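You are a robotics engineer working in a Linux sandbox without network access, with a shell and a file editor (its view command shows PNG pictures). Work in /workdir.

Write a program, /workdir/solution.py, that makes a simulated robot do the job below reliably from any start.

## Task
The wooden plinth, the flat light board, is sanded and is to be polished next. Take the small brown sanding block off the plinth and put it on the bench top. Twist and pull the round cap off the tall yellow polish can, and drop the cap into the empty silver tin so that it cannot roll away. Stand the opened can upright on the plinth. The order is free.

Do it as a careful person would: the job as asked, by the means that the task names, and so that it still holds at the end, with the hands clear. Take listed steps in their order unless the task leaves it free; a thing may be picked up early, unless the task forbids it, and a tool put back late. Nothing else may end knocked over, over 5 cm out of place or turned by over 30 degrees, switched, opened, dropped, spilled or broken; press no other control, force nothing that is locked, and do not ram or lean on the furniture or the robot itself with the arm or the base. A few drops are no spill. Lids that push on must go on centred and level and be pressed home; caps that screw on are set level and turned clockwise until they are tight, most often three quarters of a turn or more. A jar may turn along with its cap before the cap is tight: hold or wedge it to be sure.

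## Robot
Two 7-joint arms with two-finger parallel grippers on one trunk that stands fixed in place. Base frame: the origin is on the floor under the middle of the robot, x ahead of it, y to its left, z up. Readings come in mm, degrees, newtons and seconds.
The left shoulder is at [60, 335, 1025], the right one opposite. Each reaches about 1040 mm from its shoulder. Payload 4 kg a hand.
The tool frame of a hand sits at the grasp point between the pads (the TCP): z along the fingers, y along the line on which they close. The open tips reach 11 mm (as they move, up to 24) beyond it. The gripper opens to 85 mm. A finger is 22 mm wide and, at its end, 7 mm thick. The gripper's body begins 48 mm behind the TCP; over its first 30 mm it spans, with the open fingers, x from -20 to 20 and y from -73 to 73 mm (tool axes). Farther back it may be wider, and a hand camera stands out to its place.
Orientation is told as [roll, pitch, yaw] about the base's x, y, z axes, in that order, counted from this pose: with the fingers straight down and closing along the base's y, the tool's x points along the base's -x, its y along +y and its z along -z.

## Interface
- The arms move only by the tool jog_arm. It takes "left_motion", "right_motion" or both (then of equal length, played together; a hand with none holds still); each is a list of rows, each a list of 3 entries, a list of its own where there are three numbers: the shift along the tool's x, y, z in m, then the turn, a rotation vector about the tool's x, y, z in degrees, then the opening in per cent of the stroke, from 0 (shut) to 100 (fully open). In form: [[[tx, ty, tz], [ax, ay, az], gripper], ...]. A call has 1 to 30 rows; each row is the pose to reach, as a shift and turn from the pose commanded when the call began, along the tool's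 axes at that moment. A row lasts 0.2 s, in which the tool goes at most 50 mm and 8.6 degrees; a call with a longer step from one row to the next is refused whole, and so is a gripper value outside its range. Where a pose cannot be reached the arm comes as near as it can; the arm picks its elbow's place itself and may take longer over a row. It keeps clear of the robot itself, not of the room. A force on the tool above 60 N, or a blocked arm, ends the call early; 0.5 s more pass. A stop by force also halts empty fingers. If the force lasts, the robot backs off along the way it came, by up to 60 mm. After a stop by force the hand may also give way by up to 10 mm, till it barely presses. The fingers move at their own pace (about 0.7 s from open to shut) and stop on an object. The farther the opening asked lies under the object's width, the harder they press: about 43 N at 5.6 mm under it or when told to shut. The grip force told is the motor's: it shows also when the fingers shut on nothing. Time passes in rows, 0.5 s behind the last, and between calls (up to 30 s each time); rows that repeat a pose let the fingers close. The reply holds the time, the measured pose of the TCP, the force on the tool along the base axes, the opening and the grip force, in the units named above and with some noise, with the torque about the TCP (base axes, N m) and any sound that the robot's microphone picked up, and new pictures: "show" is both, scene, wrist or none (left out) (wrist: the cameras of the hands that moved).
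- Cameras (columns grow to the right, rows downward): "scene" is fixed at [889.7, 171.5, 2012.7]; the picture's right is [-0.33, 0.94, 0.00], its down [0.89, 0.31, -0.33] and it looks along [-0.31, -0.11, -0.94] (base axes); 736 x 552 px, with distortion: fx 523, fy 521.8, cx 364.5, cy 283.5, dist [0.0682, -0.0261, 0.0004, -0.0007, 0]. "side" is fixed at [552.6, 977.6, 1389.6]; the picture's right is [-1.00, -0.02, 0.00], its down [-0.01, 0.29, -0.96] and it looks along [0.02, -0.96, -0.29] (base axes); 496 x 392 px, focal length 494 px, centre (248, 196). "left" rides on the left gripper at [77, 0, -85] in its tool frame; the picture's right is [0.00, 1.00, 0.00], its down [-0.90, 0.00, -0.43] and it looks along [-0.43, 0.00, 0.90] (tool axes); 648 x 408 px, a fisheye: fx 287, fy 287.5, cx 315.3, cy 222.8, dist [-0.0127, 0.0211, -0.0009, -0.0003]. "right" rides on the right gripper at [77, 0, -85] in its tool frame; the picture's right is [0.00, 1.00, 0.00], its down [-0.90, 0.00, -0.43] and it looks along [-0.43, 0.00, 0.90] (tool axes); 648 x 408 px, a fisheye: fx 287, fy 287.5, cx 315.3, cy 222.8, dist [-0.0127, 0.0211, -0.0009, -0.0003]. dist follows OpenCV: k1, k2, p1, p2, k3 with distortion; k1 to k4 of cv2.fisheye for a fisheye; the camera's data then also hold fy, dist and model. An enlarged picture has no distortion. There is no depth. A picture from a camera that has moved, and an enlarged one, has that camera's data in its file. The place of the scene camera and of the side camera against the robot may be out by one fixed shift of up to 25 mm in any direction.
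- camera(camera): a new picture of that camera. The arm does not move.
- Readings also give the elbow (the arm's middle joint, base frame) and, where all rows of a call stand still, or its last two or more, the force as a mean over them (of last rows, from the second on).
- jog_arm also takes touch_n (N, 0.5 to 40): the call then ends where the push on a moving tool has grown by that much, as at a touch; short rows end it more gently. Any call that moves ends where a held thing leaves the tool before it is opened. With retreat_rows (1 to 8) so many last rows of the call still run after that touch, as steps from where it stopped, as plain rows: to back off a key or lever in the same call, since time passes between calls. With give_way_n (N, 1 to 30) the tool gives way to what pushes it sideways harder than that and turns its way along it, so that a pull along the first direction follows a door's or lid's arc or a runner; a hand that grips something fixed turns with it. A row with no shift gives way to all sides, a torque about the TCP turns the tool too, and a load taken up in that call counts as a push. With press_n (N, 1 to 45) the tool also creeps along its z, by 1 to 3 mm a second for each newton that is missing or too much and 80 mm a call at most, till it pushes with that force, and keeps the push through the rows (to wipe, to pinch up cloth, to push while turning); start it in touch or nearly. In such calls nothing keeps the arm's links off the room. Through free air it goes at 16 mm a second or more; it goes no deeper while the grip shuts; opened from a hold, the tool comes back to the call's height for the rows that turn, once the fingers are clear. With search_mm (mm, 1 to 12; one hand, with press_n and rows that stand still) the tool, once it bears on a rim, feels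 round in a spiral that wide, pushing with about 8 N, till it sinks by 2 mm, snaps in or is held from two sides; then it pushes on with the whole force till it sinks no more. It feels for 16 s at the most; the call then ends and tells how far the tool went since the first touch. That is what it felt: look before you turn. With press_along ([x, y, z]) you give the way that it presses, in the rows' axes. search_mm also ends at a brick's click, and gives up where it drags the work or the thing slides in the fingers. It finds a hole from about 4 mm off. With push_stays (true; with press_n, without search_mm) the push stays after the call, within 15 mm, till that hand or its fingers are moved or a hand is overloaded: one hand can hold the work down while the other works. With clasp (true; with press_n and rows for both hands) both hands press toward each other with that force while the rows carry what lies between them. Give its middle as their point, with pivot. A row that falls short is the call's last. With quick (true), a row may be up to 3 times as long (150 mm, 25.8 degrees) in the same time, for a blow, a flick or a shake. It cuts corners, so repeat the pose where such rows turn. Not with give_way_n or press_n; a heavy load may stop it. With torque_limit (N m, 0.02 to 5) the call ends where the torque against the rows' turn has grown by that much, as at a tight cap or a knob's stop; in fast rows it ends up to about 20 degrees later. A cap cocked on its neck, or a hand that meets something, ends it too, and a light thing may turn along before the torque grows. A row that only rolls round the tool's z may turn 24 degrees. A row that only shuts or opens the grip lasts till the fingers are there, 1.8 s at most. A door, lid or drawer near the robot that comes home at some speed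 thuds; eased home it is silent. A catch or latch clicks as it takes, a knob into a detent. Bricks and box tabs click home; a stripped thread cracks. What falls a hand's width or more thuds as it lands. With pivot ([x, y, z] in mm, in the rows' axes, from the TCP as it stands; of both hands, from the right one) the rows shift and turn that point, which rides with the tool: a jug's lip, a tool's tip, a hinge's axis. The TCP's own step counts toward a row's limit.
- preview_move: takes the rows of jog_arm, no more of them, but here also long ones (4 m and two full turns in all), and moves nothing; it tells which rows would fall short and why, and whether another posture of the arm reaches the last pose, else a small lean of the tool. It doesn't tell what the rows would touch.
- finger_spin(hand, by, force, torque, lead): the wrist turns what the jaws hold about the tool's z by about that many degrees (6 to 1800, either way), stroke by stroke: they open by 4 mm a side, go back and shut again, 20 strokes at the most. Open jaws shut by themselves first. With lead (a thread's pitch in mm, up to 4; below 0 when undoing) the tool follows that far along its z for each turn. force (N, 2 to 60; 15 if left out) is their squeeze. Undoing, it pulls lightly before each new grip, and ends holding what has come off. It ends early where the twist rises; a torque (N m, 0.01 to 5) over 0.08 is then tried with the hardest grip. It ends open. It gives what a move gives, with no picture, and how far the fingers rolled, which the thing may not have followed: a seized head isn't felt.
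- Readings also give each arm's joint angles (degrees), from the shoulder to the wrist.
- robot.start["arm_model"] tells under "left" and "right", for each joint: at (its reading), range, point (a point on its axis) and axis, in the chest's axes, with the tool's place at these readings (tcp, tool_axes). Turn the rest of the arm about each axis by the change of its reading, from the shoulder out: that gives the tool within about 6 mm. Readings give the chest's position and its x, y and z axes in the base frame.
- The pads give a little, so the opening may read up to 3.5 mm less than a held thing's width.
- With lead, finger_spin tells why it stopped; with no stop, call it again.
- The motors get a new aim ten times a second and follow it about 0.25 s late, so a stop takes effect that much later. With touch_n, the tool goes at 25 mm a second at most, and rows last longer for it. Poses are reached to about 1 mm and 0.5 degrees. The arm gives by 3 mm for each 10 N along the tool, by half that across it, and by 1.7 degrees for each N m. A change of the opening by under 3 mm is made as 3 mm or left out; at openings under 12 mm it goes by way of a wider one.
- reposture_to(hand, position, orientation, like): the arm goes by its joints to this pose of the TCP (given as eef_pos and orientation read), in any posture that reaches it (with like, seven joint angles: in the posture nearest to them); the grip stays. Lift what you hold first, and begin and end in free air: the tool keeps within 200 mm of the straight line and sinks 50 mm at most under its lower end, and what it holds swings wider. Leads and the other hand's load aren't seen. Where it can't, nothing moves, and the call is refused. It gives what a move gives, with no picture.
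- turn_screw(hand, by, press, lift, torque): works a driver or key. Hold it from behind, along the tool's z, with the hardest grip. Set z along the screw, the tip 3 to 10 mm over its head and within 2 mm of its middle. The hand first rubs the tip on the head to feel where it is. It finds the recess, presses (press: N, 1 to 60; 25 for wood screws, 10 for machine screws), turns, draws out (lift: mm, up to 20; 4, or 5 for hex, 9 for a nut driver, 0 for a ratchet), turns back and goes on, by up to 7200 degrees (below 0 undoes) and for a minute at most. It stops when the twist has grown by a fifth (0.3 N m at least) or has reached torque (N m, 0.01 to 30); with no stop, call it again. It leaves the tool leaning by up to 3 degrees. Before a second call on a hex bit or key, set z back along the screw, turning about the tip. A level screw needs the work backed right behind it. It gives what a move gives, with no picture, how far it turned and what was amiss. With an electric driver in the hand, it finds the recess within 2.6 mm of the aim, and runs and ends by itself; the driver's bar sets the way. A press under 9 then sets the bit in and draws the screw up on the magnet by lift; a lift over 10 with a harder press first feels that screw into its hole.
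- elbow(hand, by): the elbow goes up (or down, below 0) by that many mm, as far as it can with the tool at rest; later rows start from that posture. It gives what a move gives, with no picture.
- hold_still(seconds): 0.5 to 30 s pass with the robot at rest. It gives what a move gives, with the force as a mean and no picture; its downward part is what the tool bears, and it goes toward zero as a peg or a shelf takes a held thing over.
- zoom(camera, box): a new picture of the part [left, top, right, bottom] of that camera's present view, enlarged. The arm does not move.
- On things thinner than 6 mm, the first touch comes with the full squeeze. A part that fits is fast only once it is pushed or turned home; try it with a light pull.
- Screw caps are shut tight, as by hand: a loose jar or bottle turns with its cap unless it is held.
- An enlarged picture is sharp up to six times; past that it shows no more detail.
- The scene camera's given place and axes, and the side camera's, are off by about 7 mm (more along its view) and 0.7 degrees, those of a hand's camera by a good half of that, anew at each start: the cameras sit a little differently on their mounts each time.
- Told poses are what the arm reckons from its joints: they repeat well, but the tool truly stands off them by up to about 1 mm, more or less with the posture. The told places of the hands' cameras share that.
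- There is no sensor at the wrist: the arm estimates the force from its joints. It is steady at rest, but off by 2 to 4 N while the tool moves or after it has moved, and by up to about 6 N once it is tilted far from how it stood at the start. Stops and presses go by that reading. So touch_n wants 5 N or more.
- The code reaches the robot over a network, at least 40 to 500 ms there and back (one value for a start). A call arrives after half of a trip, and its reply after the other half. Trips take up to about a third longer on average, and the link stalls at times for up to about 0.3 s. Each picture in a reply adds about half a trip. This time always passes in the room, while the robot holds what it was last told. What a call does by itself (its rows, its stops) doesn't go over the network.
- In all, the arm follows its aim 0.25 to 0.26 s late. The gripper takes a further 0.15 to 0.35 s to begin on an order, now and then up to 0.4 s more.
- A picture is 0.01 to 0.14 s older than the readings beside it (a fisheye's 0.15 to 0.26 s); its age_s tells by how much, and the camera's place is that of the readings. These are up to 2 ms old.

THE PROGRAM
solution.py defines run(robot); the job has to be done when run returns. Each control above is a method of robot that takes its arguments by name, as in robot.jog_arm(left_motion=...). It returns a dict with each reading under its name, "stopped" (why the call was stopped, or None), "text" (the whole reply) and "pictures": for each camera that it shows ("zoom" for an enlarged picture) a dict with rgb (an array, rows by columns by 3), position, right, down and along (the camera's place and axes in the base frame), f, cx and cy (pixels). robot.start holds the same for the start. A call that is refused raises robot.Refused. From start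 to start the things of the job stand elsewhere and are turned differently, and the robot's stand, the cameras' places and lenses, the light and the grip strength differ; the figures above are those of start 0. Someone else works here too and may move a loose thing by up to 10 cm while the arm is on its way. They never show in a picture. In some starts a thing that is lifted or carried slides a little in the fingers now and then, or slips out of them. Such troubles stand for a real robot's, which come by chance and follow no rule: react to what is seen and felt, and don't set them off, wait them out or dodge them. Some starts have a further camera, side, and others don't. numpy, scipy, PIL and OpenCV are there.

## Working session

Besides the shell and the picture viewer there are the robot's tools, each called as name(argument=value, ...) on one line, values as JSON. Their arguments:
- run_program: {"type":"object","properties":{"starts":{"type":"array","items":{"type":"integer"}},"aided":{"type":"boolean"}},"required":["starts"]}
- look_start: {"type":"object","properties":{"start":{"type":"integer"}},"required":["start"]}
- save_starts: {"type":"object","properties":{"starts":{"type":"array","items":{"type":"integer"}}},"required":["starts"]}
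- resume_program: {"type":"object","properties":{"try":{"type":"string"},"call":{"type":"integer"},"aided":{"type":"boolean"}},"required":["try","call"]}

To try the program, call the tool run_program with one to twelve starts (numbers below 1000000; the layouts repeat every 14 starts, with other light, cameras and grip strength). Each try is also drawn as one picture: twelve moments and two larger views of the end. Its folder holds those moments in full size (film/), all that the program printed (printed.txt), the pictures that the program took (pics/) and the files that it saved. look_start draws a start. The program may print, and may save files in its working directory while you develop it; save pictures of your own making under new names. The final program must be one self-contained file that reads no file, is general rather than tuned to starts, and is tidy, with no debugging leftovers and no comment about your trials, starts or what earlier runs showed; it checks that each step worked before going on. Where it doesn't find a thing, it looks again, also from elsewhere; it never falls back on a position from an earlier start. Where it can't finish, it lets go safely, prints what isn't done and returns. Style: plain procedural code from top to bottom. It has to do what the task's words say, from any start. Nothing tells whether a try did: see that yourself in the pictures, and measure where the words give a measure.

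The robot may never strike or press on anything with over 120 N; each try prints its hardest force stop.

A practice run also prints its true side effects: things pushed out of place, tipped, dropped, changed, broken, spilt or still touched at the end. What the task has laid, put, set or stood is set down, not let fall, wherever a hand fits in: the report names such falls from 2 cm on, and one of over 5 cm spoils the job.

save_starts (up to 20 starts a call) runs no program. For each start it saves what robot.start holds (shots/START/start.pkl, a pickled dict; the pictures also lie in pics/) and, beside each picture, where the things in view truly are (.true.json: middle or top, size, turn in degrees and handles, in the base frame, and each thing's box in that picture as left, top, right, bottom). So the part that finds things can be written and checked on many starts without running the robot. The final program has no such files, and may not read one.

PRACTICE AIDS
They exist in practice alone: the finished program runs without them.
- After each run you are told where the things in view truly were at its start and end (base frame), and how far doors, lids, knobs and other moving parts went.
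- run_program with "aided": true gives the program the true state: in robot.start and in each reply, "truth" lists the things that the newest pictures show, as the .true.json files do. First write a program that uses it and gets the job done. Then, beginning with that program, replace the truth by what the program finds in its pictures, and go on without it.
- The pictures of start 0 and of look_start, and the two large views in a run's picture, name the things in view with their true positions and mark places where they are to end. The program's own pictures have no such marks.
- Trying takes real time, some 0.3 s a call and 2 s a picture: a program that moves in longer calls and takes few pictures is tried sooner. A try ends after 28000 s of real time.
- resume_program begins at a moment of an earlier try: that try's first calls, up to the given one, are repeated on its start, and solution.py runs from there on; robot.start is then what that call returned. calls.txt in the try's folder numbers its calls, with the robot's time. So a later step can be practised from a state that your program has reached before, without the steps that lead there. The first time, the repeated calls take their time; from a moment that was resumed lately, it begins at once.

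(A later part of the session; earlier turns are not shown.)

View /workdir/view/m0.png

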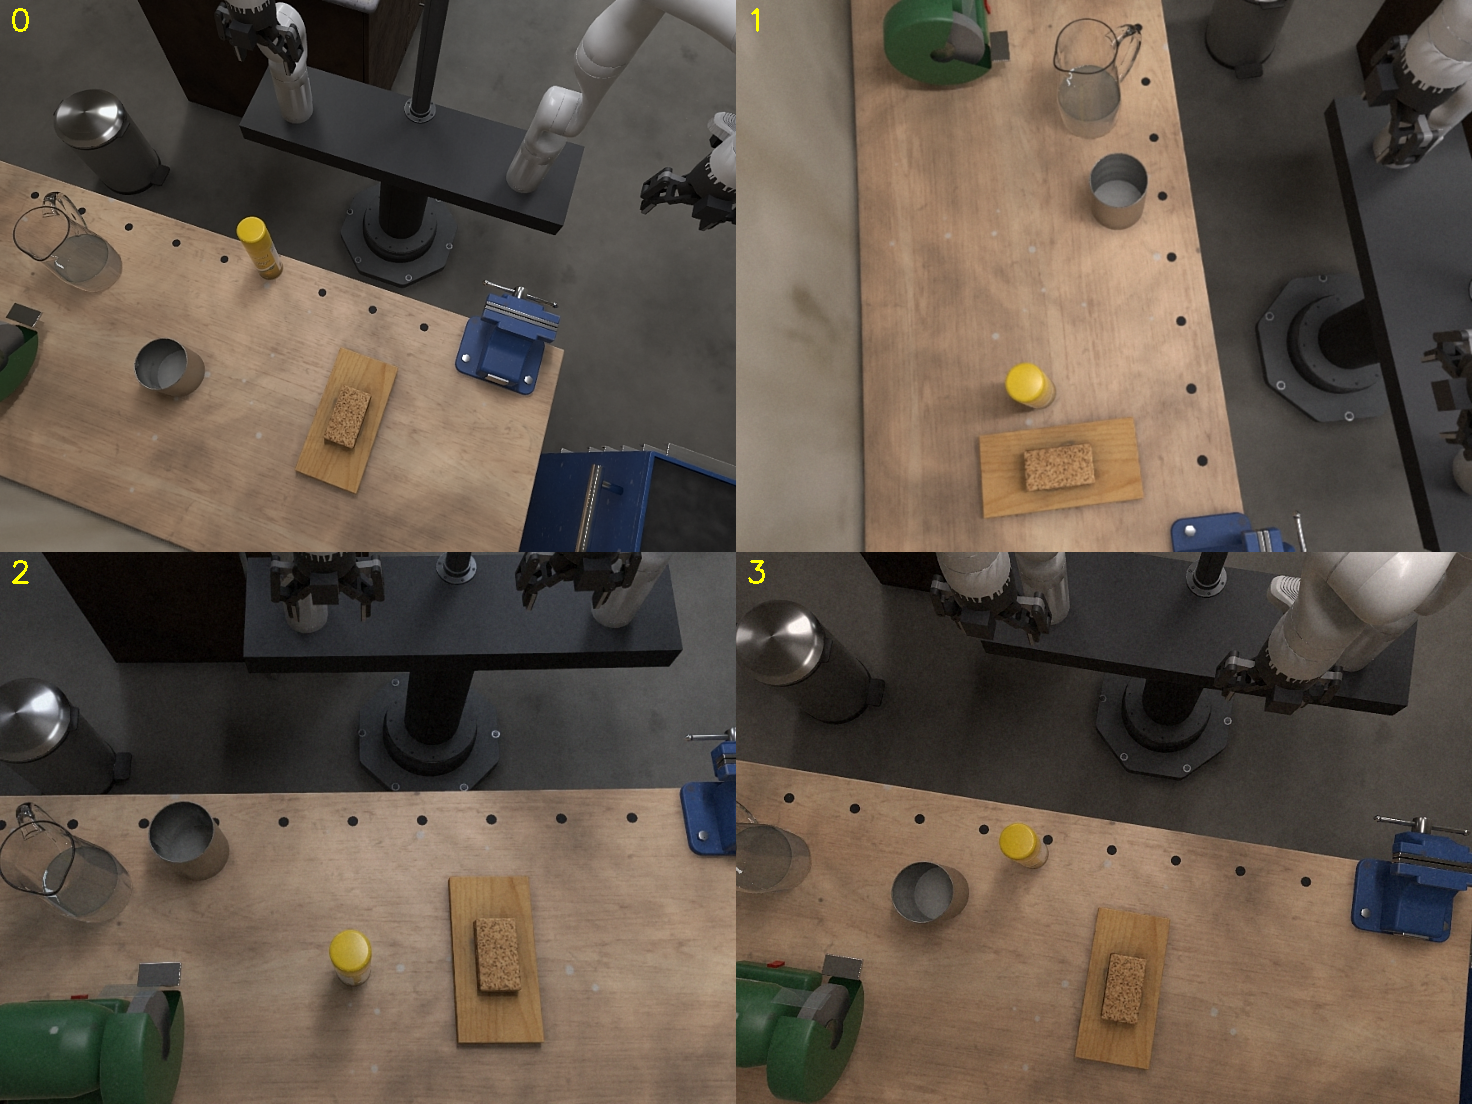

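View /workdir/view/m1.png

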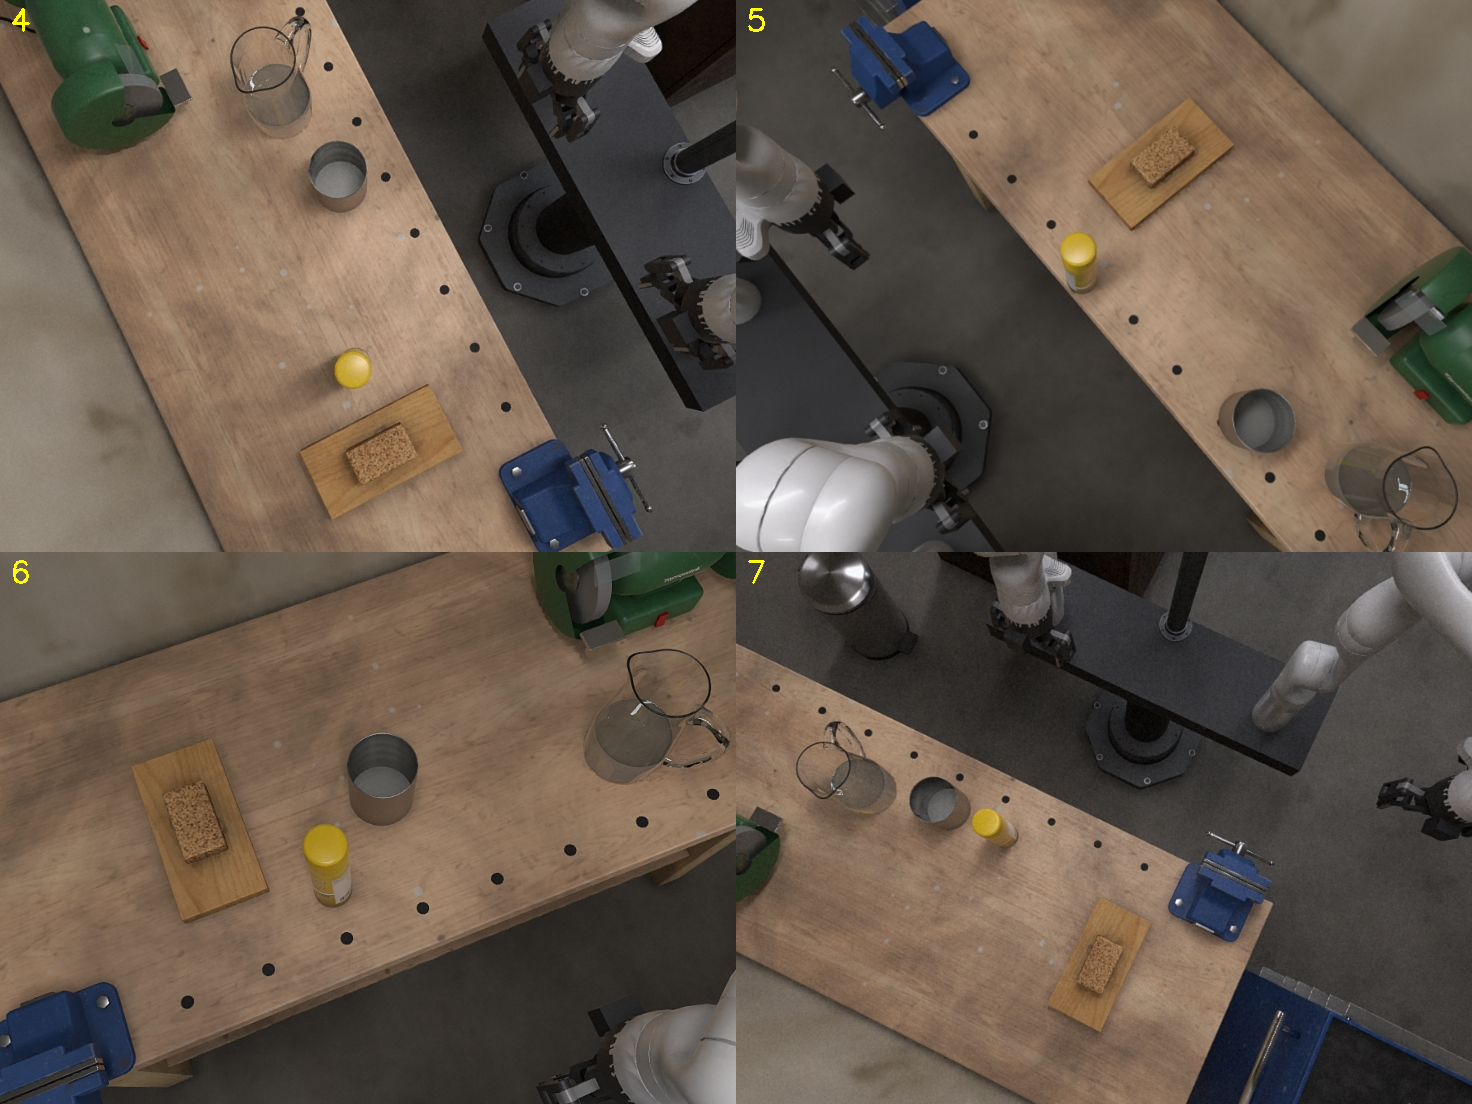

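View /workdir/view/m2.png

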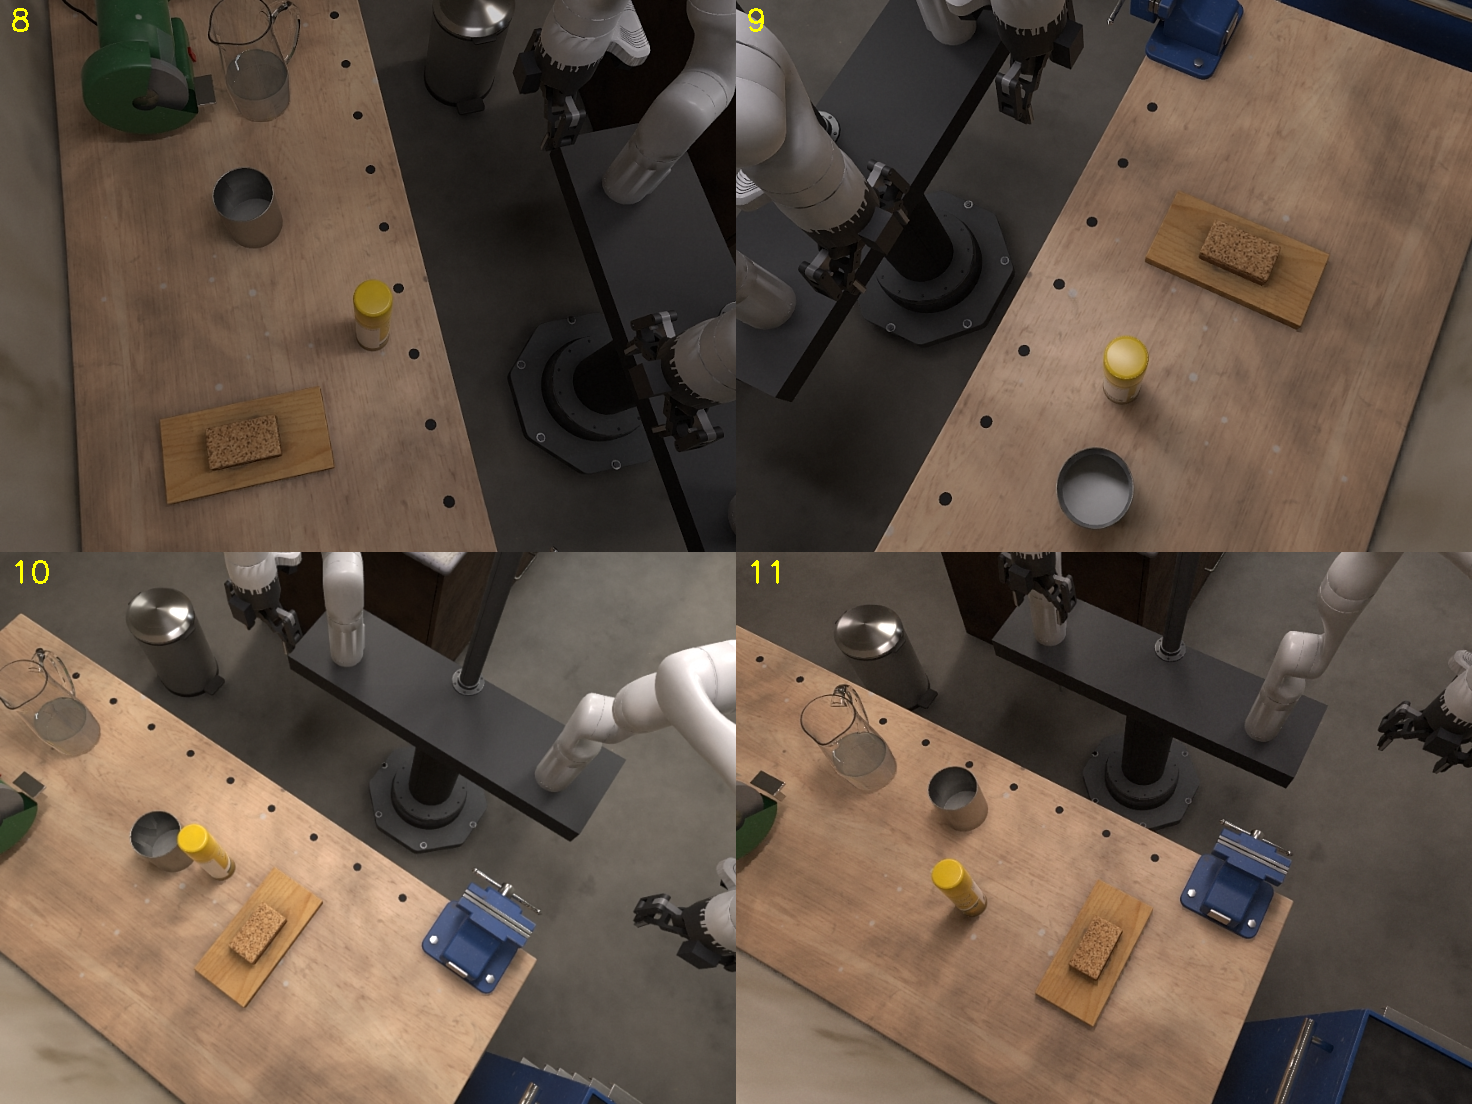

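View /workdir/view/m3.png

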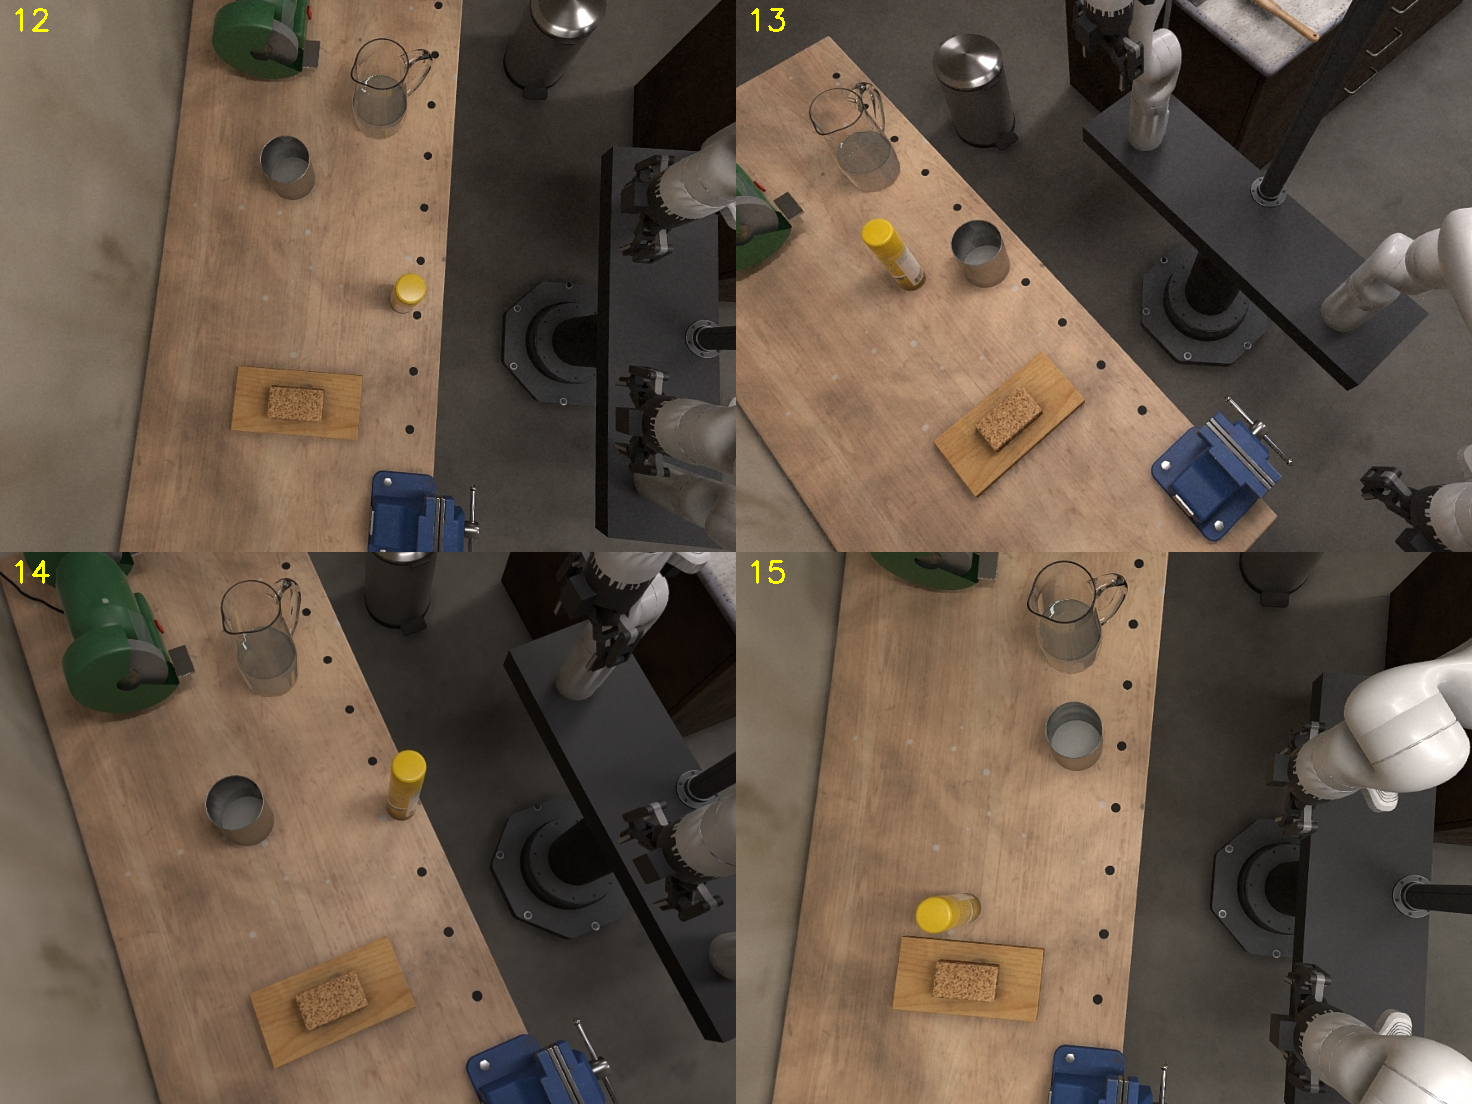

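View /workdir/view/m4.png

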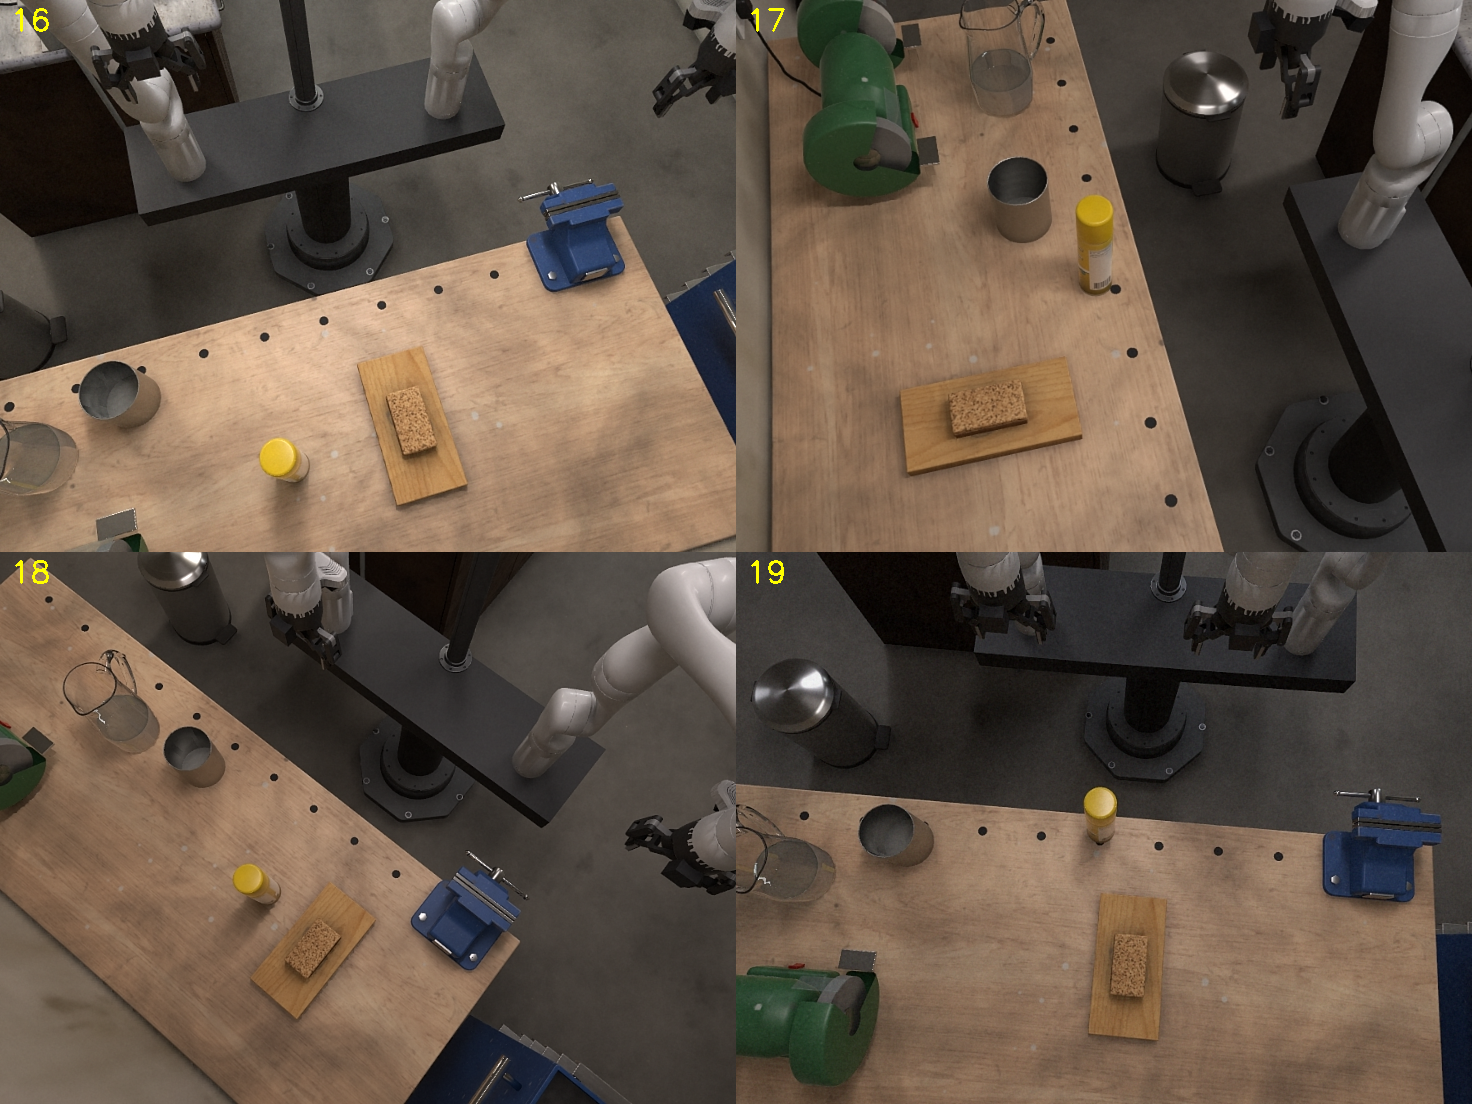

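```bash
cd /workdir; python3 -c "
import json
for i in range(20):
    th={}
    for c in ['scene','side','left','right']:
        try: d=json.load(open(f'shots/{i}/pics/000_{c}.true.json'))
        except: continue
        for t in d['things']: th.setdefault(t['name'],t)
    print(i)
    for n,t in th.items(): print('   ',n,t.get('centre',t.get('top')),t.get('size'),t.get('yaw'),t.get('foot_top_z'))
"
```

```text
0
    small sanding block [820.0, 110.0, 920.0] [110.0, 62.0, 30.0] -180.0 [905.0, 935.0]
    side bench top [838.0, -370.0, 880.0] [1248.0, 608.0] -90.0 None
    furniture polish can [568.0, -172.0, 977.0] [57.0, 57.0, 195.0] 99.0 [880.0, 1075.0]
    lid [568.0, -172.0, 1070.0] [57.0, 57.0, 52.0] 99.0 [1044.0, 1096.0]
    quench tin [850.0, -258.0, 937.0] [100.0, 100.0, 115.0] 132.0 [880.0, 995.0]
    wooden plinth [820.0, 110.0, 892.0] [260.0, 130.0, 25.0] -180.0 [880.0, 905.0]
    vice screw bar [458.0, 370.0, 926.0] None None None
    vice jaw [533.0, 370.0, 950.0] None None None
1
    small sanding block [820.0, 231.0, 920.0] [110.0, 62.0, 30.0] 180.0 [905.0, 935.0]
    side bench top [838.0, -320.0, 880.0] [1248.0, 608.0] -90.0 None
    furniture polish can [845.0, 106.0, 977.0] [57.0, 57.0, 195.0] -114.0 [880.0, 1075.0]
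    lid [845.0, 106.0, 1070.0] [57.0, 57.0, 52.0] -114.0 [1044.0, 1096.0]
    quench tin [669.0, -223.0, 937.0] [100.0, 100.0, 115.0] 178.0 [880.0, 995.0]
    wooden plinth [820.0, 231.0, 892.0] [260.0, 130.0, 25.0] 180.0 [880.0, 905.0]
    vice screw bar [458.0, 420.0, 926.0] None None None
    vice jaw [533.0, 420.0, 950.0] None None None
2
    small sanding block [820.0, -6.0, 920.0] [110.0, 62.0, 30.0] 180.0 [905.0, 935.0]
    side bench top [838.0, -320.0, 880.0] [1248.0, 608.0] -90.0 None
    furniture polish can [835.0, -230.0, 977.0] [57.0, 57.0, 195.0] -74.0 [880.0, 1075.0]
    lid [835.0, -230.0, 1070.0] [57.0, 57.0, 52.0] -74.0 [1044.0, 1096.0]
    quench tin [636.0, -491.0, 937.0] [100.0, 100.0, 115.0] 14.0 [880.0, 995.0]
    wooden plinth [820.0, -6.0, 892.0] [260.0, 130.0, 25.0] 180.0 [880.0, 905.0]
    vice screw bar [458.0, 420.0, 926.0] None None None
3
    small sanding block [820.0, -52.0, 920.0] [110.0, 62.0, 30.0] 180.0 [905.0, 935.0]
    side bench top [838.0, -320.0, 880.0] [1248.0, 608.0] -90.0 None
    furniture polish can [613.0, -252.0, 977.0] [57.0, 57.0, 195.0] 75.0 [880.0, 1075.0]
    lid [613.0, -252.0, 1070.0] [57.0, 57.0, 52.0] 75.0 [1044.0, 1096.0]
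    quench tin [711.0, -404.0, 937.0] [100.0, 100.0, 115.0] 51.0 [880.0, 995.0]
    wooden plinth [820.0, -52.0, 892.0] [260.0, 130.0, 25.0] 180.0 [880.0, 905.0]
4
    small sanding block [770.0, 214.0, 920.0] [110.0, 62.0, 30.0] 180.0 [905.0, 935.0]
    side bench top [788.0, -320.0, 880.0] [1248.0, 608.0] -90.0 None
    furniture polish can [742.0, 56.0, 977.0] [57.0, 57.0, 195.0] 13.0 [880.0, 1075.0]
    lid [742.0, 56.0, 1070.0] [57.0, 57.0, 52.0] 13.0 [1044.0, 1096.0]
    quench tin [617.0, -252.0, 937.0] [100.0, 100.0, 115.0] 53.0 [880.0, 995.0]
    wooden plinth [770.0, 214.0, 892.0] [260.0, 130.0, 25.0] 180.0 [880.0, 905.0]
    vice screw bar [408.0, 420.0, 926.0] None None None
    vice jaw [483.0, 420.0, 950.0] None None None
5
    small sanding block [870.0, -34.0, 920.0] [110.0, 62.0, 30.0] 180.0 [905.0, 935.0]
    side bench top [888.0, -320.0, 880.0] [1248.0, 608.0] -90.0 None
    furniture polish can [609.0, -110.0, 977.0] [57.0, 57.0, 195.0] 13.0 [880.0, 1075.0]
    lid [609.0, -110.0, 1070.0] [57.0, 57.0, 52.0] 13.0 [1044.0, 1096.0]
    quench tin [669.0, -494.0, 937.0] [100.0, 100.0, 115.0] 61.0 [880.0, 995.0]
    wooden plinth [870.0, -34.0, 892.0] [260.0, 130.0, 25.0] 180.0 [880.0, 905.0]
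    vice screw bar [508.0, 420.0, 926.0] None None None
6
    small sanding block [820.0, 105.0, 920.0] [110.0, 62.0, 30.0] 180.0 [905.0, 935.0]
    side bench top [838.0, -370.0, 880.0] [1248.0, 608.0] -90.0 None
    furniture polish can [659.0, -48.0, 977.0] [57.0, 57.0, 195.0] -173.0 [880.0, 1075.0]
    lid [659.0, -48.0, 1070.0] [57.0, 57.0, 52.0] -173.0 [1044.0, 1096.0]
    quench tin [771.0, -171.0, 937.0] [100.0, 100.0, 115.0] -11.0 [880.0, 995.0]
    wooden plinth [820.0, 105.0, 892.0] [260.0, 130.0, 25.0] 180.0 [880.0, 905.0]
    vice screw bar [458.0, 370.0, 926.0] None None None
    vice jaw [533.0, 370.0, 950.0] None None None
7
    small sanding block [820.0, 202.0, 920.0] [110.0, 62.0, 30.0] -180.0 [905.0, 935.0]
    side bench top [838.0, -370.0, 880.0] [1248.0, 608.0] -90.0 None
    furniture polish can [659.0, -119.0, 977.0] [57.0, 57.0, 195.0] 110.0 [880.0, 1075.0]
    lid [659.0, -119.0, 1070.0] [57.0, 57.0, 52.0] 110.0 [1044.0, 1096.0]
    quench tin [661.0, -267.0, 937.0] [100.0, 100.0, 115.0] 36.0 [880.0, 995.0]
    wooden plinth [820.0, 202.0, 892.0] [260.0, 130.0, 25.0] -180.0 [880.0, 905.0]
    vice screw bar [458.0, 370.0, 926.0] None None None
    vice jaw [533.0, 370.0, 950.0] None None None
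8
    small sanding block [878.0, 50.0, 920.0] [110.0, 62.0, 30.0] 180.0 [905.0, 935.0]
    side bench top [838.0, -370.0, 880.0] [1248.0, 608.0] -90.0 None
    furniture polish can [645.0, -86.0, 977.0] [57.0, 57.0, 195.0] -96.0 [880.0, 1075.0]
    lid [645.0, -86.0, 1070.0] [57.0, 57.0, 52.0] -96.0 [1044.0, 1096.0]
    quench tin [811.0, -336.0, 937.0] [100.0, 100.0, 115.0] 128.0 [880.0, 995.0]
    wooden plinth [878.0, 50.0, 892.0] [260.0, 130.0, 25.0] 180.0 [880.0, 905.0]
    vice screw bar [458.0, 370.0, 926.0] None None None
    vice jaw [533.0, 370.0, 950.0] None None None
9
    small sanding block [770.0, 48.0, 920.0] [110.0, 62.0, 30.0] -180.0 [905.0, 935.0]
    side bench top [788.0, -320.0, 880.0] [1248.0, 608.0] -90.0 None
    furniture polish can [692.0, -214.0, 977.0] [57.0, 57.0, 195.0] -130.0 [880.0, 1075.0]
    lid [692.0, -214.0, 1070.0] [57.0, 57.0, 52.0] -130.0 [1044.0, 1096.0]
    quench tin [722.0, -365.0, 937.0] [100.0, 100.0, 115.0] -153.0 [880.0, 995.0]
    wooden plinth [770.0, 48.0, 892.0] [260.0, 130.0, 25.0] -180.0 [880.0, 905.0]
10
    small sanding block [820.0, 2.0, 920.0] [110.0, 62.0, 30.0] 180.0 [905.0, 935.0]
    side bench top [838.0, -370.0, 880.0] [1248.0, 608.0] -90.0 None
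    furniture polish can [755.0, -160.0, 977.0] [57.0, 57.0, 195.0] -115.0 [880.0, 1075.0]
    lid [755.0, -160.0, 1070.0] [57.0, 57.0, 52.0] -115.0 [1044.0, 1096.0]
    quench tin [783.0, -271.0, 937.0] [100.0, 100.0, 115.0] -173.0 [880.0, 995.0]
    wooden plinth [820.0, 2.0, 892.0] [260.0, 130.0, 25.0] 180.0 [880.0, 905.0]
    vice jaw [533.0, 370.0, 950.0] None None None
    vice screw bar [458.0, 370.0, 926.0] None None None
11
    small sanding block [820.0, 232.0, 920.0] [110.0, 62.0, 30.0] 180.0 [905.0, 935.0]
    side bench top [838.0, -320.0, 880.0] [1248.0, 608.0] -90.0 None
    furniture polish can [855.0, -40.0, 977.0] [57.0, 57.0, 195.0] 120.0 [880.0, 1075.0]
    lid [855.0, -40.0, 1070.0] [57.0, 57.0, 52.0] 120.0 [1044.0, 1096.0]
    quench tin [685.0, -173.0, 937.0] [100.0, 100.0, 115.0] -34.0 [880.0, 995.0]
    wooden plinth [820.0, 232.0, 892.0] [260.0, 130.0, 25.0] 180.0 [880.0, 905.0]
    vice screw bar [458.0, 420.0, 926.0] None None None
    vice jaw [533.0, 420.0, 950.0] None None None
12
    small sanding block [870.0, 212.0, 920.0] [110.0, 62.0, 30.0] 180.0 [905.0, 935.0]
    side bench top [888.0, -320.0, 880.0] [1248.0, 608.0] -90.0 None
    furniture polish can [667.0, -19.0, 977.0] [57.0, 57.0, 195.0] -54.0 [880.0, 1075.0]
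    lid [667.0, -19.0, 1070.0] [57.0, 57.0, 52.0] -54.0 [1044.0, 1096.0]
    quench tin [930.0, -274.0, 937.0] [100.0, 100.0, 115.0] 111.0 [880.0, 995.0]
    wooden plinth [870.0, 212.0, 892.0] [260.0, 130.0, 25.0] 180.0 [880.0, 905.0]
    vice screw bar [508.0, 420.0, 926.0] None None None
    vice jaw [583.0, 420.0, 950.0] None None None
13
    small sanding block [785.0, 50.0, 920.0] [110.0, 62.0, 30.0] -180.0 [905.0, 935.0]
    side bench top [838.0, -370.0, 880.0] [1248.0, 608.0] -90.0 None
    furniture polish can [756.0, -323.0, 977.0] [57.0, 57.0, 195.0] 92.0 [880.0, 1075.0]
    lid [756.0, -323.0, 1070.0] [57.0, 57.0, 52.0] 92.0 [1044.0, 1096.0]
    quench tin [622.0, -244.0, 937.0] [100.0, 100.0, 115.0] 108.0 [880.0, 995.0]
    wooden plinth [785.0, 50.0, 892.0] [260.0, 130.0, 25.0] -180.0 [880.0, 905.0]
    vice jaw [533.0, 370.0, 950.0] None None None
    vice screw bar [458.0, 370.0, 926.0] None None None
14
    small sanding block [820.0, 110.0, 920.0] [110.0, 62.0, 30.0] 180.0 [905.0, 935.0]
    side bench top [838.0, -370.0, 880.0] [1248.0, 608.0] -90.0 None
    furniture polish can [568.0, -172.0, 977.0] [57.0, 57.0, 195.0] 99.0 [880.0, 1075.0]
    lid [568.0, -172.0, 1070.0] [57.0, 57.0, 52.0] 99.0 [1044.0, 1096.0]
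    quench tin [850.0, -258.0, 937.0] [100.0, 100.0, 115.0] 132.0 [880.0, 995.0]
    wooden plinth [820.0, 110.0, 892.0] [260.0, 130.0, 25.0] 180.0 [880.0, 905.0]
    vice screw bar [458.0, 370.0, 926.0] None None None
    vice jaw [533.0, 370.0, 950.0] None None None
15
    small sanding block [820.0, 231.0, 920.0] [110.0, 62.0, 30.0] 180.0 [905.0, 935.0]
    side bench top [838.0, -320.0, 880.0] [1248.0, 608.0] -90.0 None
    furniture polish can [845.0, 106.0, 977.0] [57.0, 57.0, 195.0] -114.0 [880.0, 1075.0]
    lid [845.0, 106.0, 1070.0] [57.0, 57.0, 52.0] -114.0 [1044.0, 1096.0]
    quench tin [669.0, -223.0, 937.0] [100.0, 100.0, 115.0] 178.0 [880.0, 995.0]
    wooden plinth [820.0, 231.0, 892.0] [260.0, 130.0, 25.0] 180.0 [880.0, 905.0]
    vice screw bar [458.0, 420.0, 926.0] None None None
    vice jaw [533.0, 420.0, 950.0] None None None
16
    small sanding block [820.0, -6.0, 920.0] [110.0, 62.0, 30.0] 180.0 [905.0, 935.0]
    side bench top [838.0, -320.0, 880.0] [1248.0, 608.0] -90.0 None
    furniture polish can [835.0, -230.0, 977.0] [57.0, 57.0, 195.0] -74.0 [880.0, 1075.0]
    lid [835.0, -230.0, 1070.0] [57.0, 57.0, 52.0] -74.0 [1044.0, 1096.0]
    quench tin [636.0, -491.0, 937.0] [100.0, 100.0, 115.0] 14.0 [880.0, 995.0]
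    wooden plinth [820.0, -6.0, 892.0] [260.0, 130.0, 25.0] 180.0 [880.0, 905.0]
    vice jaw [533.0, 420.0, 950.0] None None None
    vice screw bar [458.0, 420.0, 926.0] None None None
17
    small sanding block [820.0, -52.0, 920.0] [110.0, 62.0, 30.0] 180.0 [905.0, 935.0]
    side bench top [838.0, -320.0, 880.0] [1248.0, 608.0] -90.0 None
    furniture polish can [613.0, -252.0, 977.0] [57.0, 57.0, 195.0] 75.0 [880.0, 1075.0]
    lid [613.0, -252.0, 1070.0] [57.0, 57.0, 52.0] 75.0 [1044.0, 1096.0]
    quench tin [711.0, -404.0, 937.0] [100.0, 100.0, 115.0] 51.0 [880.0, 995.0]
    wooden plinth [820.0, -52.0, 892.0] [260.0, 130.0, 25.0] 180.0 [880.0, 905.0]
    vice screw bar [458.0, 420.0, 926.0] None None None
    vice jaw [533.0, 420.0, 950.0] None None None
18
    small sanding block [770.0, 214.0, 920.0] [110.0, 62.0, 30.0] -180.0 [905.0, 935.0]
    side bench top [788.0, -320.0, 880.0] [1248.0, 608.0] -90.0 None
    furniture polish can [742.0, 56.0, 977.0] [57.0, 57.0, 195.0] 13.0 [880.0, 1075.0]
    lid [742.0, 56.0, 1070.0] [57.0, 57.0, 52.0] 13.0 [1044.0, 1096.0]
    quench tin [617.0, -252.0, 937.0] [100.0, 100.0, 115.0] 53.0 [880.0, 995.0]
    wooden plinth [770.0, 214.0, 892.0] [260.0, 130.0, 25.0] -180.0 [880.0, 905.0]
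    vice screw bar [408.0, 420.0, 926.0] None None None
    vice jaw [483.0, 420.0, 950.0] None None None
19
    small sanding block [870.0, -34.0, 920.0] [110.0, 62.0, 30.0] 180.0 [905.0, 935.0]
    side bench top [888.0, -320.0, 880.0] [1248.0, 608.0] -90.0 None
    furniture polish can [609.0, -110.0, 977.0] [57.0, 57.0, 195.0] 13.0 [880.0, 1075.0]
    lid [609.0, -110.0, 1070.0] [57.0, 57.0, 52.0] 13.0 [1044.0, 1096.0]
    quench tin [669.0, -494.0, 937.0] [100.0, 100.0, 115.0] 61.0 [880.0, 995.0]
    wooden plinth [870.0, -34.0, 892.0] [260.0, 130.0, 25.0] 180.0 [880.0, 905.0]
```

```bash
mkdir -p /workdir/dev && cd /workdir && cat > dev/base.py <<'EOF'
import numpy as np, cv2
from scipy.spatial.transform import Rotation as Rot

R_DOWN = np.diag([-1.0, 1.0, -1.0])
UP = np.array([0.0, 0.0, 1.0])

def rotvec(v):
    return cv2.Rodrigues(np.asarray(v, float).reshape(3, 1))[0]

def logrot(R):
    return Rot.from_matrix(R).as_rotvec()

def axes_of(rpy):
    return Rot.from_euler('xyz', rpy, degrees=True).as_matrix() @ R_DOWN

def rpy_of(R):
    return [float(a) for a in Rot.from_matrix(R @ R_DOWN).as_euler('xyz', degrees=True)]

def aim(az, dip, flip=False):
    """tool axes: fingers point along azimuth az, dip degrees under the horizontal, camera on top"""
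    a, d = np.radians(az), np.radians(dip)
    z = np.array([np.cos(a) * np.cos(d), np.sin(a) * np.cos(d), -np.sin(d)])
    x = np.array([np.cos(a) * np.sin(d), np.sin(a) * np.sin(d), np.cos(d)])
    if flip: x = -x
    return np.column_stack([x, np.cross(z, x), z])

def arm_of(start, hand):
    m = start['arm_model'][hand]
    C = np.array(start['chest axes'], float).T; c = np.array(start['chest position'], float)
    ax = np.array(m['axis']) @ C.T
    return dict(at=np.radians(m['at']), lim=np.radians(m['range']), pt=np.array(m['point']) @ C.T + c,
                ax=ax / np.linalg.norm(ax, axis=1)[:, None], tcp=C @ np.array(m['tcp']) + c, R=C @ np.array(m['tool_axes']).T)

def fk(arm, q):
    R, t = np.eye(3), np.zeros(3); P, A = [], []
    for i in range(7):
        P.append(R @ arm['pt'][i] + t); A.append(R @ arm['ax'][i])
        Q = rotvec(arm['ax'][i] * (q[i] - arm['at'][i]))
        t = t + R @ (arm['pt'][i] - Q @ arm['pt'][i]); R = R @ Q
    return R @ arm['tcp'] + t, R @ arm['R'], np.array(P), np.array(A)

def ik(arm, p, R, q0, rest=None, iters=60):
    q = np.array(q0, float); lo, hi = arm['lim'][:, 0] + 0.03, arm['lim'][:, 1] - 0.03
    for it in range(iters):
        t, Q, P, A = fk(arm, q)
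        e = np.r_[(p - t) / 300, logrot(R @ Q.T)]
        J = np.vstack([np.cross(A, t - P).T / 300, A.T])
        Ji = J.T @ np.linalg.inv(J @ J.T + 1e-3 * np.eye(6))
        dq = Ji @ e
        if rest is not None and it < iters - 15: dq += 0.2 * (np.eye(7) - Ji @ J) @ (rest - q)
        dq *= min(1, 0.4 / (np.abs(dq).max() + 1e-9))
        q = np.clip(q + dq, lo, hi)
    return q, np.linalg.norm(e)
EOF
cat > dev/t_ik.py <<'EOF'
import pickle, sys; sys.path.insert(0,'dev')
from base import *
np.set_printoptions(precision=1, suppress=True)
s=pickle.load(open('shots/0/start.pkl','rb'))
for h in ['left','right']:
    arm=arm_of(s,h)
    t,Q,P,A=fk(arm,np.zeros(7)); print(h,t,Q.round(2),P,A.round(2))
    for j in range(1,20):
        s2=pickle.load(open(f'shots/{j}/start.pkl','rb'))
        t,Q,P,A=fk(arm,np.radians(s2[h+'_joint angles']))
        print(j,s2[h+'_joint angles'],t-s2[h+'_eef_pos'],P[3]-s2[h+'_elbow'], s2[h+'_orientation'])
EOF
python3 dev/t_ik.py
```

```text
left [  60.2  329.  2069.5] [[-1. -0.  0.]
 [ 0. -1.  0.]
 [ 0.  0.  1.]] [[  60.1  330.2  896.5]
 [  60.1  335.6 1024.9]
 [  60.1  342.  1235.3]
 [  60.1  335.6 1445.7]
 [  60.1  329.2 1654.2]
 [  60.2  329.  1760. ]
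 [  60.1  328.9 1927.4]] [[ 0.  0. -1.]
 [-0.  1.  0.]
 [ 0. -0.  1.]
 [ 0.  1.  0.]
 [ 0. -0.  1.]
 [ 0.  1. -0.]
 [ 0.  0.  1.]]
1 [30.1, -1.5, 2.3, 82.3, 0.0, 99.2, 152.2] [-0.3  0.1  0.2] [-0.6  0.3  0.5] [0.0, 0.0, -0.1]
2 [42.0, 13.5, 2.7, 65.3, -0.6, 101.4, 140.5] [0.1 0.7 0.2] [ 0.   0.2 -0. ] [0.1, 0.1, -0.1]
3 [38.4, 14.8, -3.9, 63.5, 1.0, 101.7, 138.0] [-0.2  0.7  0.5] [-0.6  0.9 -0.2] [0.0, 0.0, 0.0]
4 [28.0, 1.0, -1.8, 79.9, 0.0, 99.1, 150.3] [ 0.1 -0.4 -0. ] [-0.4  0.5 -0.4] [0.0, 0.0, -0.1]
5 [33.0, 10.6, -6.0, 69.1, 1.0, 100.4, 141.4] [-0.1 -0.3  0.2] [ 0.5 -0.1 -0.4] [0.0, 0.1, -0.1]
6 [28.2, 5.0, -5.5, 75.7, 0.5, 99.4, 146.4] [ 0.3  0.4 -0.3] [ 0.5 -0.2  0.1] [0.0, 0.1, 0.0]
7 [-9.8, 6.1, 32.1, 70.3, -3.4, 104.5, -139.0] [0.5 0.1 0. ] [ 0.4  0.6 -0.1] [0.0, 0.0, -0.1]
8 [29.8, 8.0, -7.0, 72.2, 1.0, 99.9, 143.5] [-0.2  0.3 -0.3] [-0.1  0.2 -0.3] [0.0, 0.0, -0.1]
9 [35.5, 28.7, -3.0, 42.7, 1.6, 108.8, 142.4] [ 0.2 -0.  -0.4] [0.4 0.3 0.1] [0.2, 0.1, 0.0]
10 [-19.1, 24.7, 25.6, 50.3, -10.9, 106.8, -140.5] [ 0.4  0.1 -0. ] [-0.3  0.1 -0.1] [0.0, 0.0, 0.0]
11 [-16.9, 5.2, 28.7, 75.8, -2.6, 99.6, -134.9] [0.1 0.1 0.5] [-0.4  0.1 -0.4] [0.0, 0.0, 0.0]
12 [29.9, 2.5, -1.1, 78.3, -0.1, 99.3, 148.8] [-0.1  0.   0.2] [-0.4 -0.3  0.4] [-0.1, 0.1, 0.2]
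13 [-12.0, 25.3, 31.4, 50.4, -13.4, 107.2, -143.0] [ 0.  -0.1 -0.2] [ 0.6  0.4 -0.1] [0.0, 0.0, -0.1]
14 [34.5, 8.4, -1.8, 71.6, 0.2, 100.0, 143.9] [-0.1  0.   0.5] [-0.5 -0.2  0.1] [0.0, 0.1, -0.1]
15 [25.0, -0.5, -3.4, 81.3, 0.0, 99.2, 151.7] [-0.4 -0.2  0.2] [-0.3 -0.3 -0.3] [0.0, 0.0, 0.0]
16 [-13.4, 25.1, 29.9, 50.4, -12.8, 107.1, -143.0] [-0.3  0.1 -0.1] [0.  0.5 0.6] [0.0, 0.0, 0.0]
17 [9.6, 5.5, 41.1, 76.2, -3.6, 99.6, -149.1] [0.4 0.5 0.2] [0.1 0.5 0.3] [0.0, 0.0, -0.1]
18 [-28.8, 6.5, 18.0, 66.7, -2.1, 107.1, -133.9] [ 0.  -0.2  0. ] [-0.1 -0.  -0.3] [0.0, 0.0, 0.0]
19 [40.1, 13.4, 0.1, 65.3, 0.0, 101.3, 140.0] [0.  0.6 0.4] [0.1 0.6 0.2] [0.0, 0.0, -0.1]
right [  60.1 -328.5 2069.5] [[-1. -0. -0.]
 [ 0. -1.  0.]
 [-0.  0.  1.]] [[  60.1 -329.8  896.5]
 [  60.1 -335.2 1024.9]
 [  60.1 -341.6 1235.3]
 [  60.  -335.2 1445.6]
 [  60.  -328.8 1654.1]
 [  60.  -328.6 1760. ]
 [  60.  -328.4 1927.4]] [[ 0.  0.  1.]
 [ 0.  1.  0.]
 [ 0. -0. -1.]
 [ 0.  1. -0.]
 [ 0. -0. -1.]
 [ 0.  1. -0.]
 [ 0. -0. -1.]]
1 [30.5, 3.6, -0.4, 69.8, 0.0, 106.6, 149.0] [0.3 0.2 0.2] [ 0.4 -0.3 -0.3] [0.0, 0.0, 0.0]
2 [124.5, -24.1, 77.0, 79.3, 24.3, 105.0, 137.9] [0.2 0.9 0.3] [-0.1  0.1  0.5] [0.0, 0.0, -0.1]
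3 [102.5, -26.6, 59.1, 86.4, 23.6, 106.6, 140.8] [-0.1  0.4 -0.1] [ 0.2  0.  -0.5] [0.0, 0.0, -0.1]
4 [30.9, 2.7, -0.4, 78.0, 0.0, 99.2, 148.6] [0.3 0.7 0.2] [-0.1  0.7  0.2] [0.0, 0.0, -0.1]
5 [79.1, -11.7, 42.3, 78.5, 8.4, 110.0, 145.4] [0.2 0.4 0. ] [ 0.7  0.2 -0.1] [0.0, 0.0, -0.1]
6 [95.7, -8.6, 58.1, 79.3, 7.7, 105.1, 144.1] [0.5 0.  0. ] [ 0.2 -0.3 -0.4] [-0.1, -0.1, 0.0]
7 [29.6, 2.8, -1.8, 77.9, 0.1, 99.3, 148.6] [-0.   0.3  0.3] [0.5 0.5 0.1] [0.0, 0.0, 0.0]
8 [-56.0, 17.8, -92.3, 78.0, 18.1, 102.1, 147.5] [-0.1  0.5 -0. ] [ 0.6 -0.2  0.6] [0.1, 0.0, 0.0]
9 [-43.5, 17.9, -82.6, 74.7, 18.2, 102.2, 145.2] [0.2 0.  0.1] [0.1 0.5 0.1] [0.0, -0.1, 0.0]
10 [-53.1, 15.6, -86.6, 77.2, 15.9, 101.4, 149.8] [0.3 0.  0.1] [ 0.1 -0.2 -0. ] [0.0, 0.0, -0.1]
11 [32.2, 4.3, -0.3, 76.3, 0.0, 99.4, 147.4] [-0.   0.6  0.7] [-0.4  0.5  0.6] [-0.1, 0.1, -0.2]
12 [31.7, 6.3, -2.3, 68.7, 0.2, 104.8, 146.1] [0.1 0.6 0.3] [ 0.1 -0.5  0.2] [0.1, -0.1, 0.0]
13 [83.5, -11.4, 45.7, 76.9, 8.8, 110.9, 144.8] [ 0.1 -0.1  0. ] [0.6 0.3 0.3] [0.0, -0.1, 0.0]
14 [96.9, -6.8, 61.2, 72.4, 6.5, 110.8, 146.3] [ 0.5  0.3 -0.1] [0.2 0.3 0.2] [-0.1, 0.0, -0.1]
15 [34.2, 7.0, -0.7, 73.3, 0.1, 99.7, 145.1] [0.4 0.3 0.3] [0.4 0.5 0.4] [0.0, 0.1, 0.0]
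16 [77.3, -13.4, 39.4, 75.0, 9.3, 115.0, 145.3] [0.4 0.7 0.1] [0.3 0.4 0.1] [0.1, -0.1, 0.0]
17 [104.7, -20.9, 65.4, 75.6, 20.0, 112.1, 147.1] [ 0.2  0.7 -0.1] [ 0.6  0.7 -0. ] [0.3, 0.3, 0.1]
18 [35.3, 7.7, -0.3, 72.5, 0.1, 99.8, 144.5] [ 0.   0.7 -0. ] [ 0.2  0.3 -0. ] [-0.1, -0.1, 0.1]
19 [111.3, -16.9, 77.2, 81.5, 16.8, 101.8, 148.9] [0.1 0.9 0.1] [-0.1 -0.5  0.2] [0.0, 0.0, -0.1]
```

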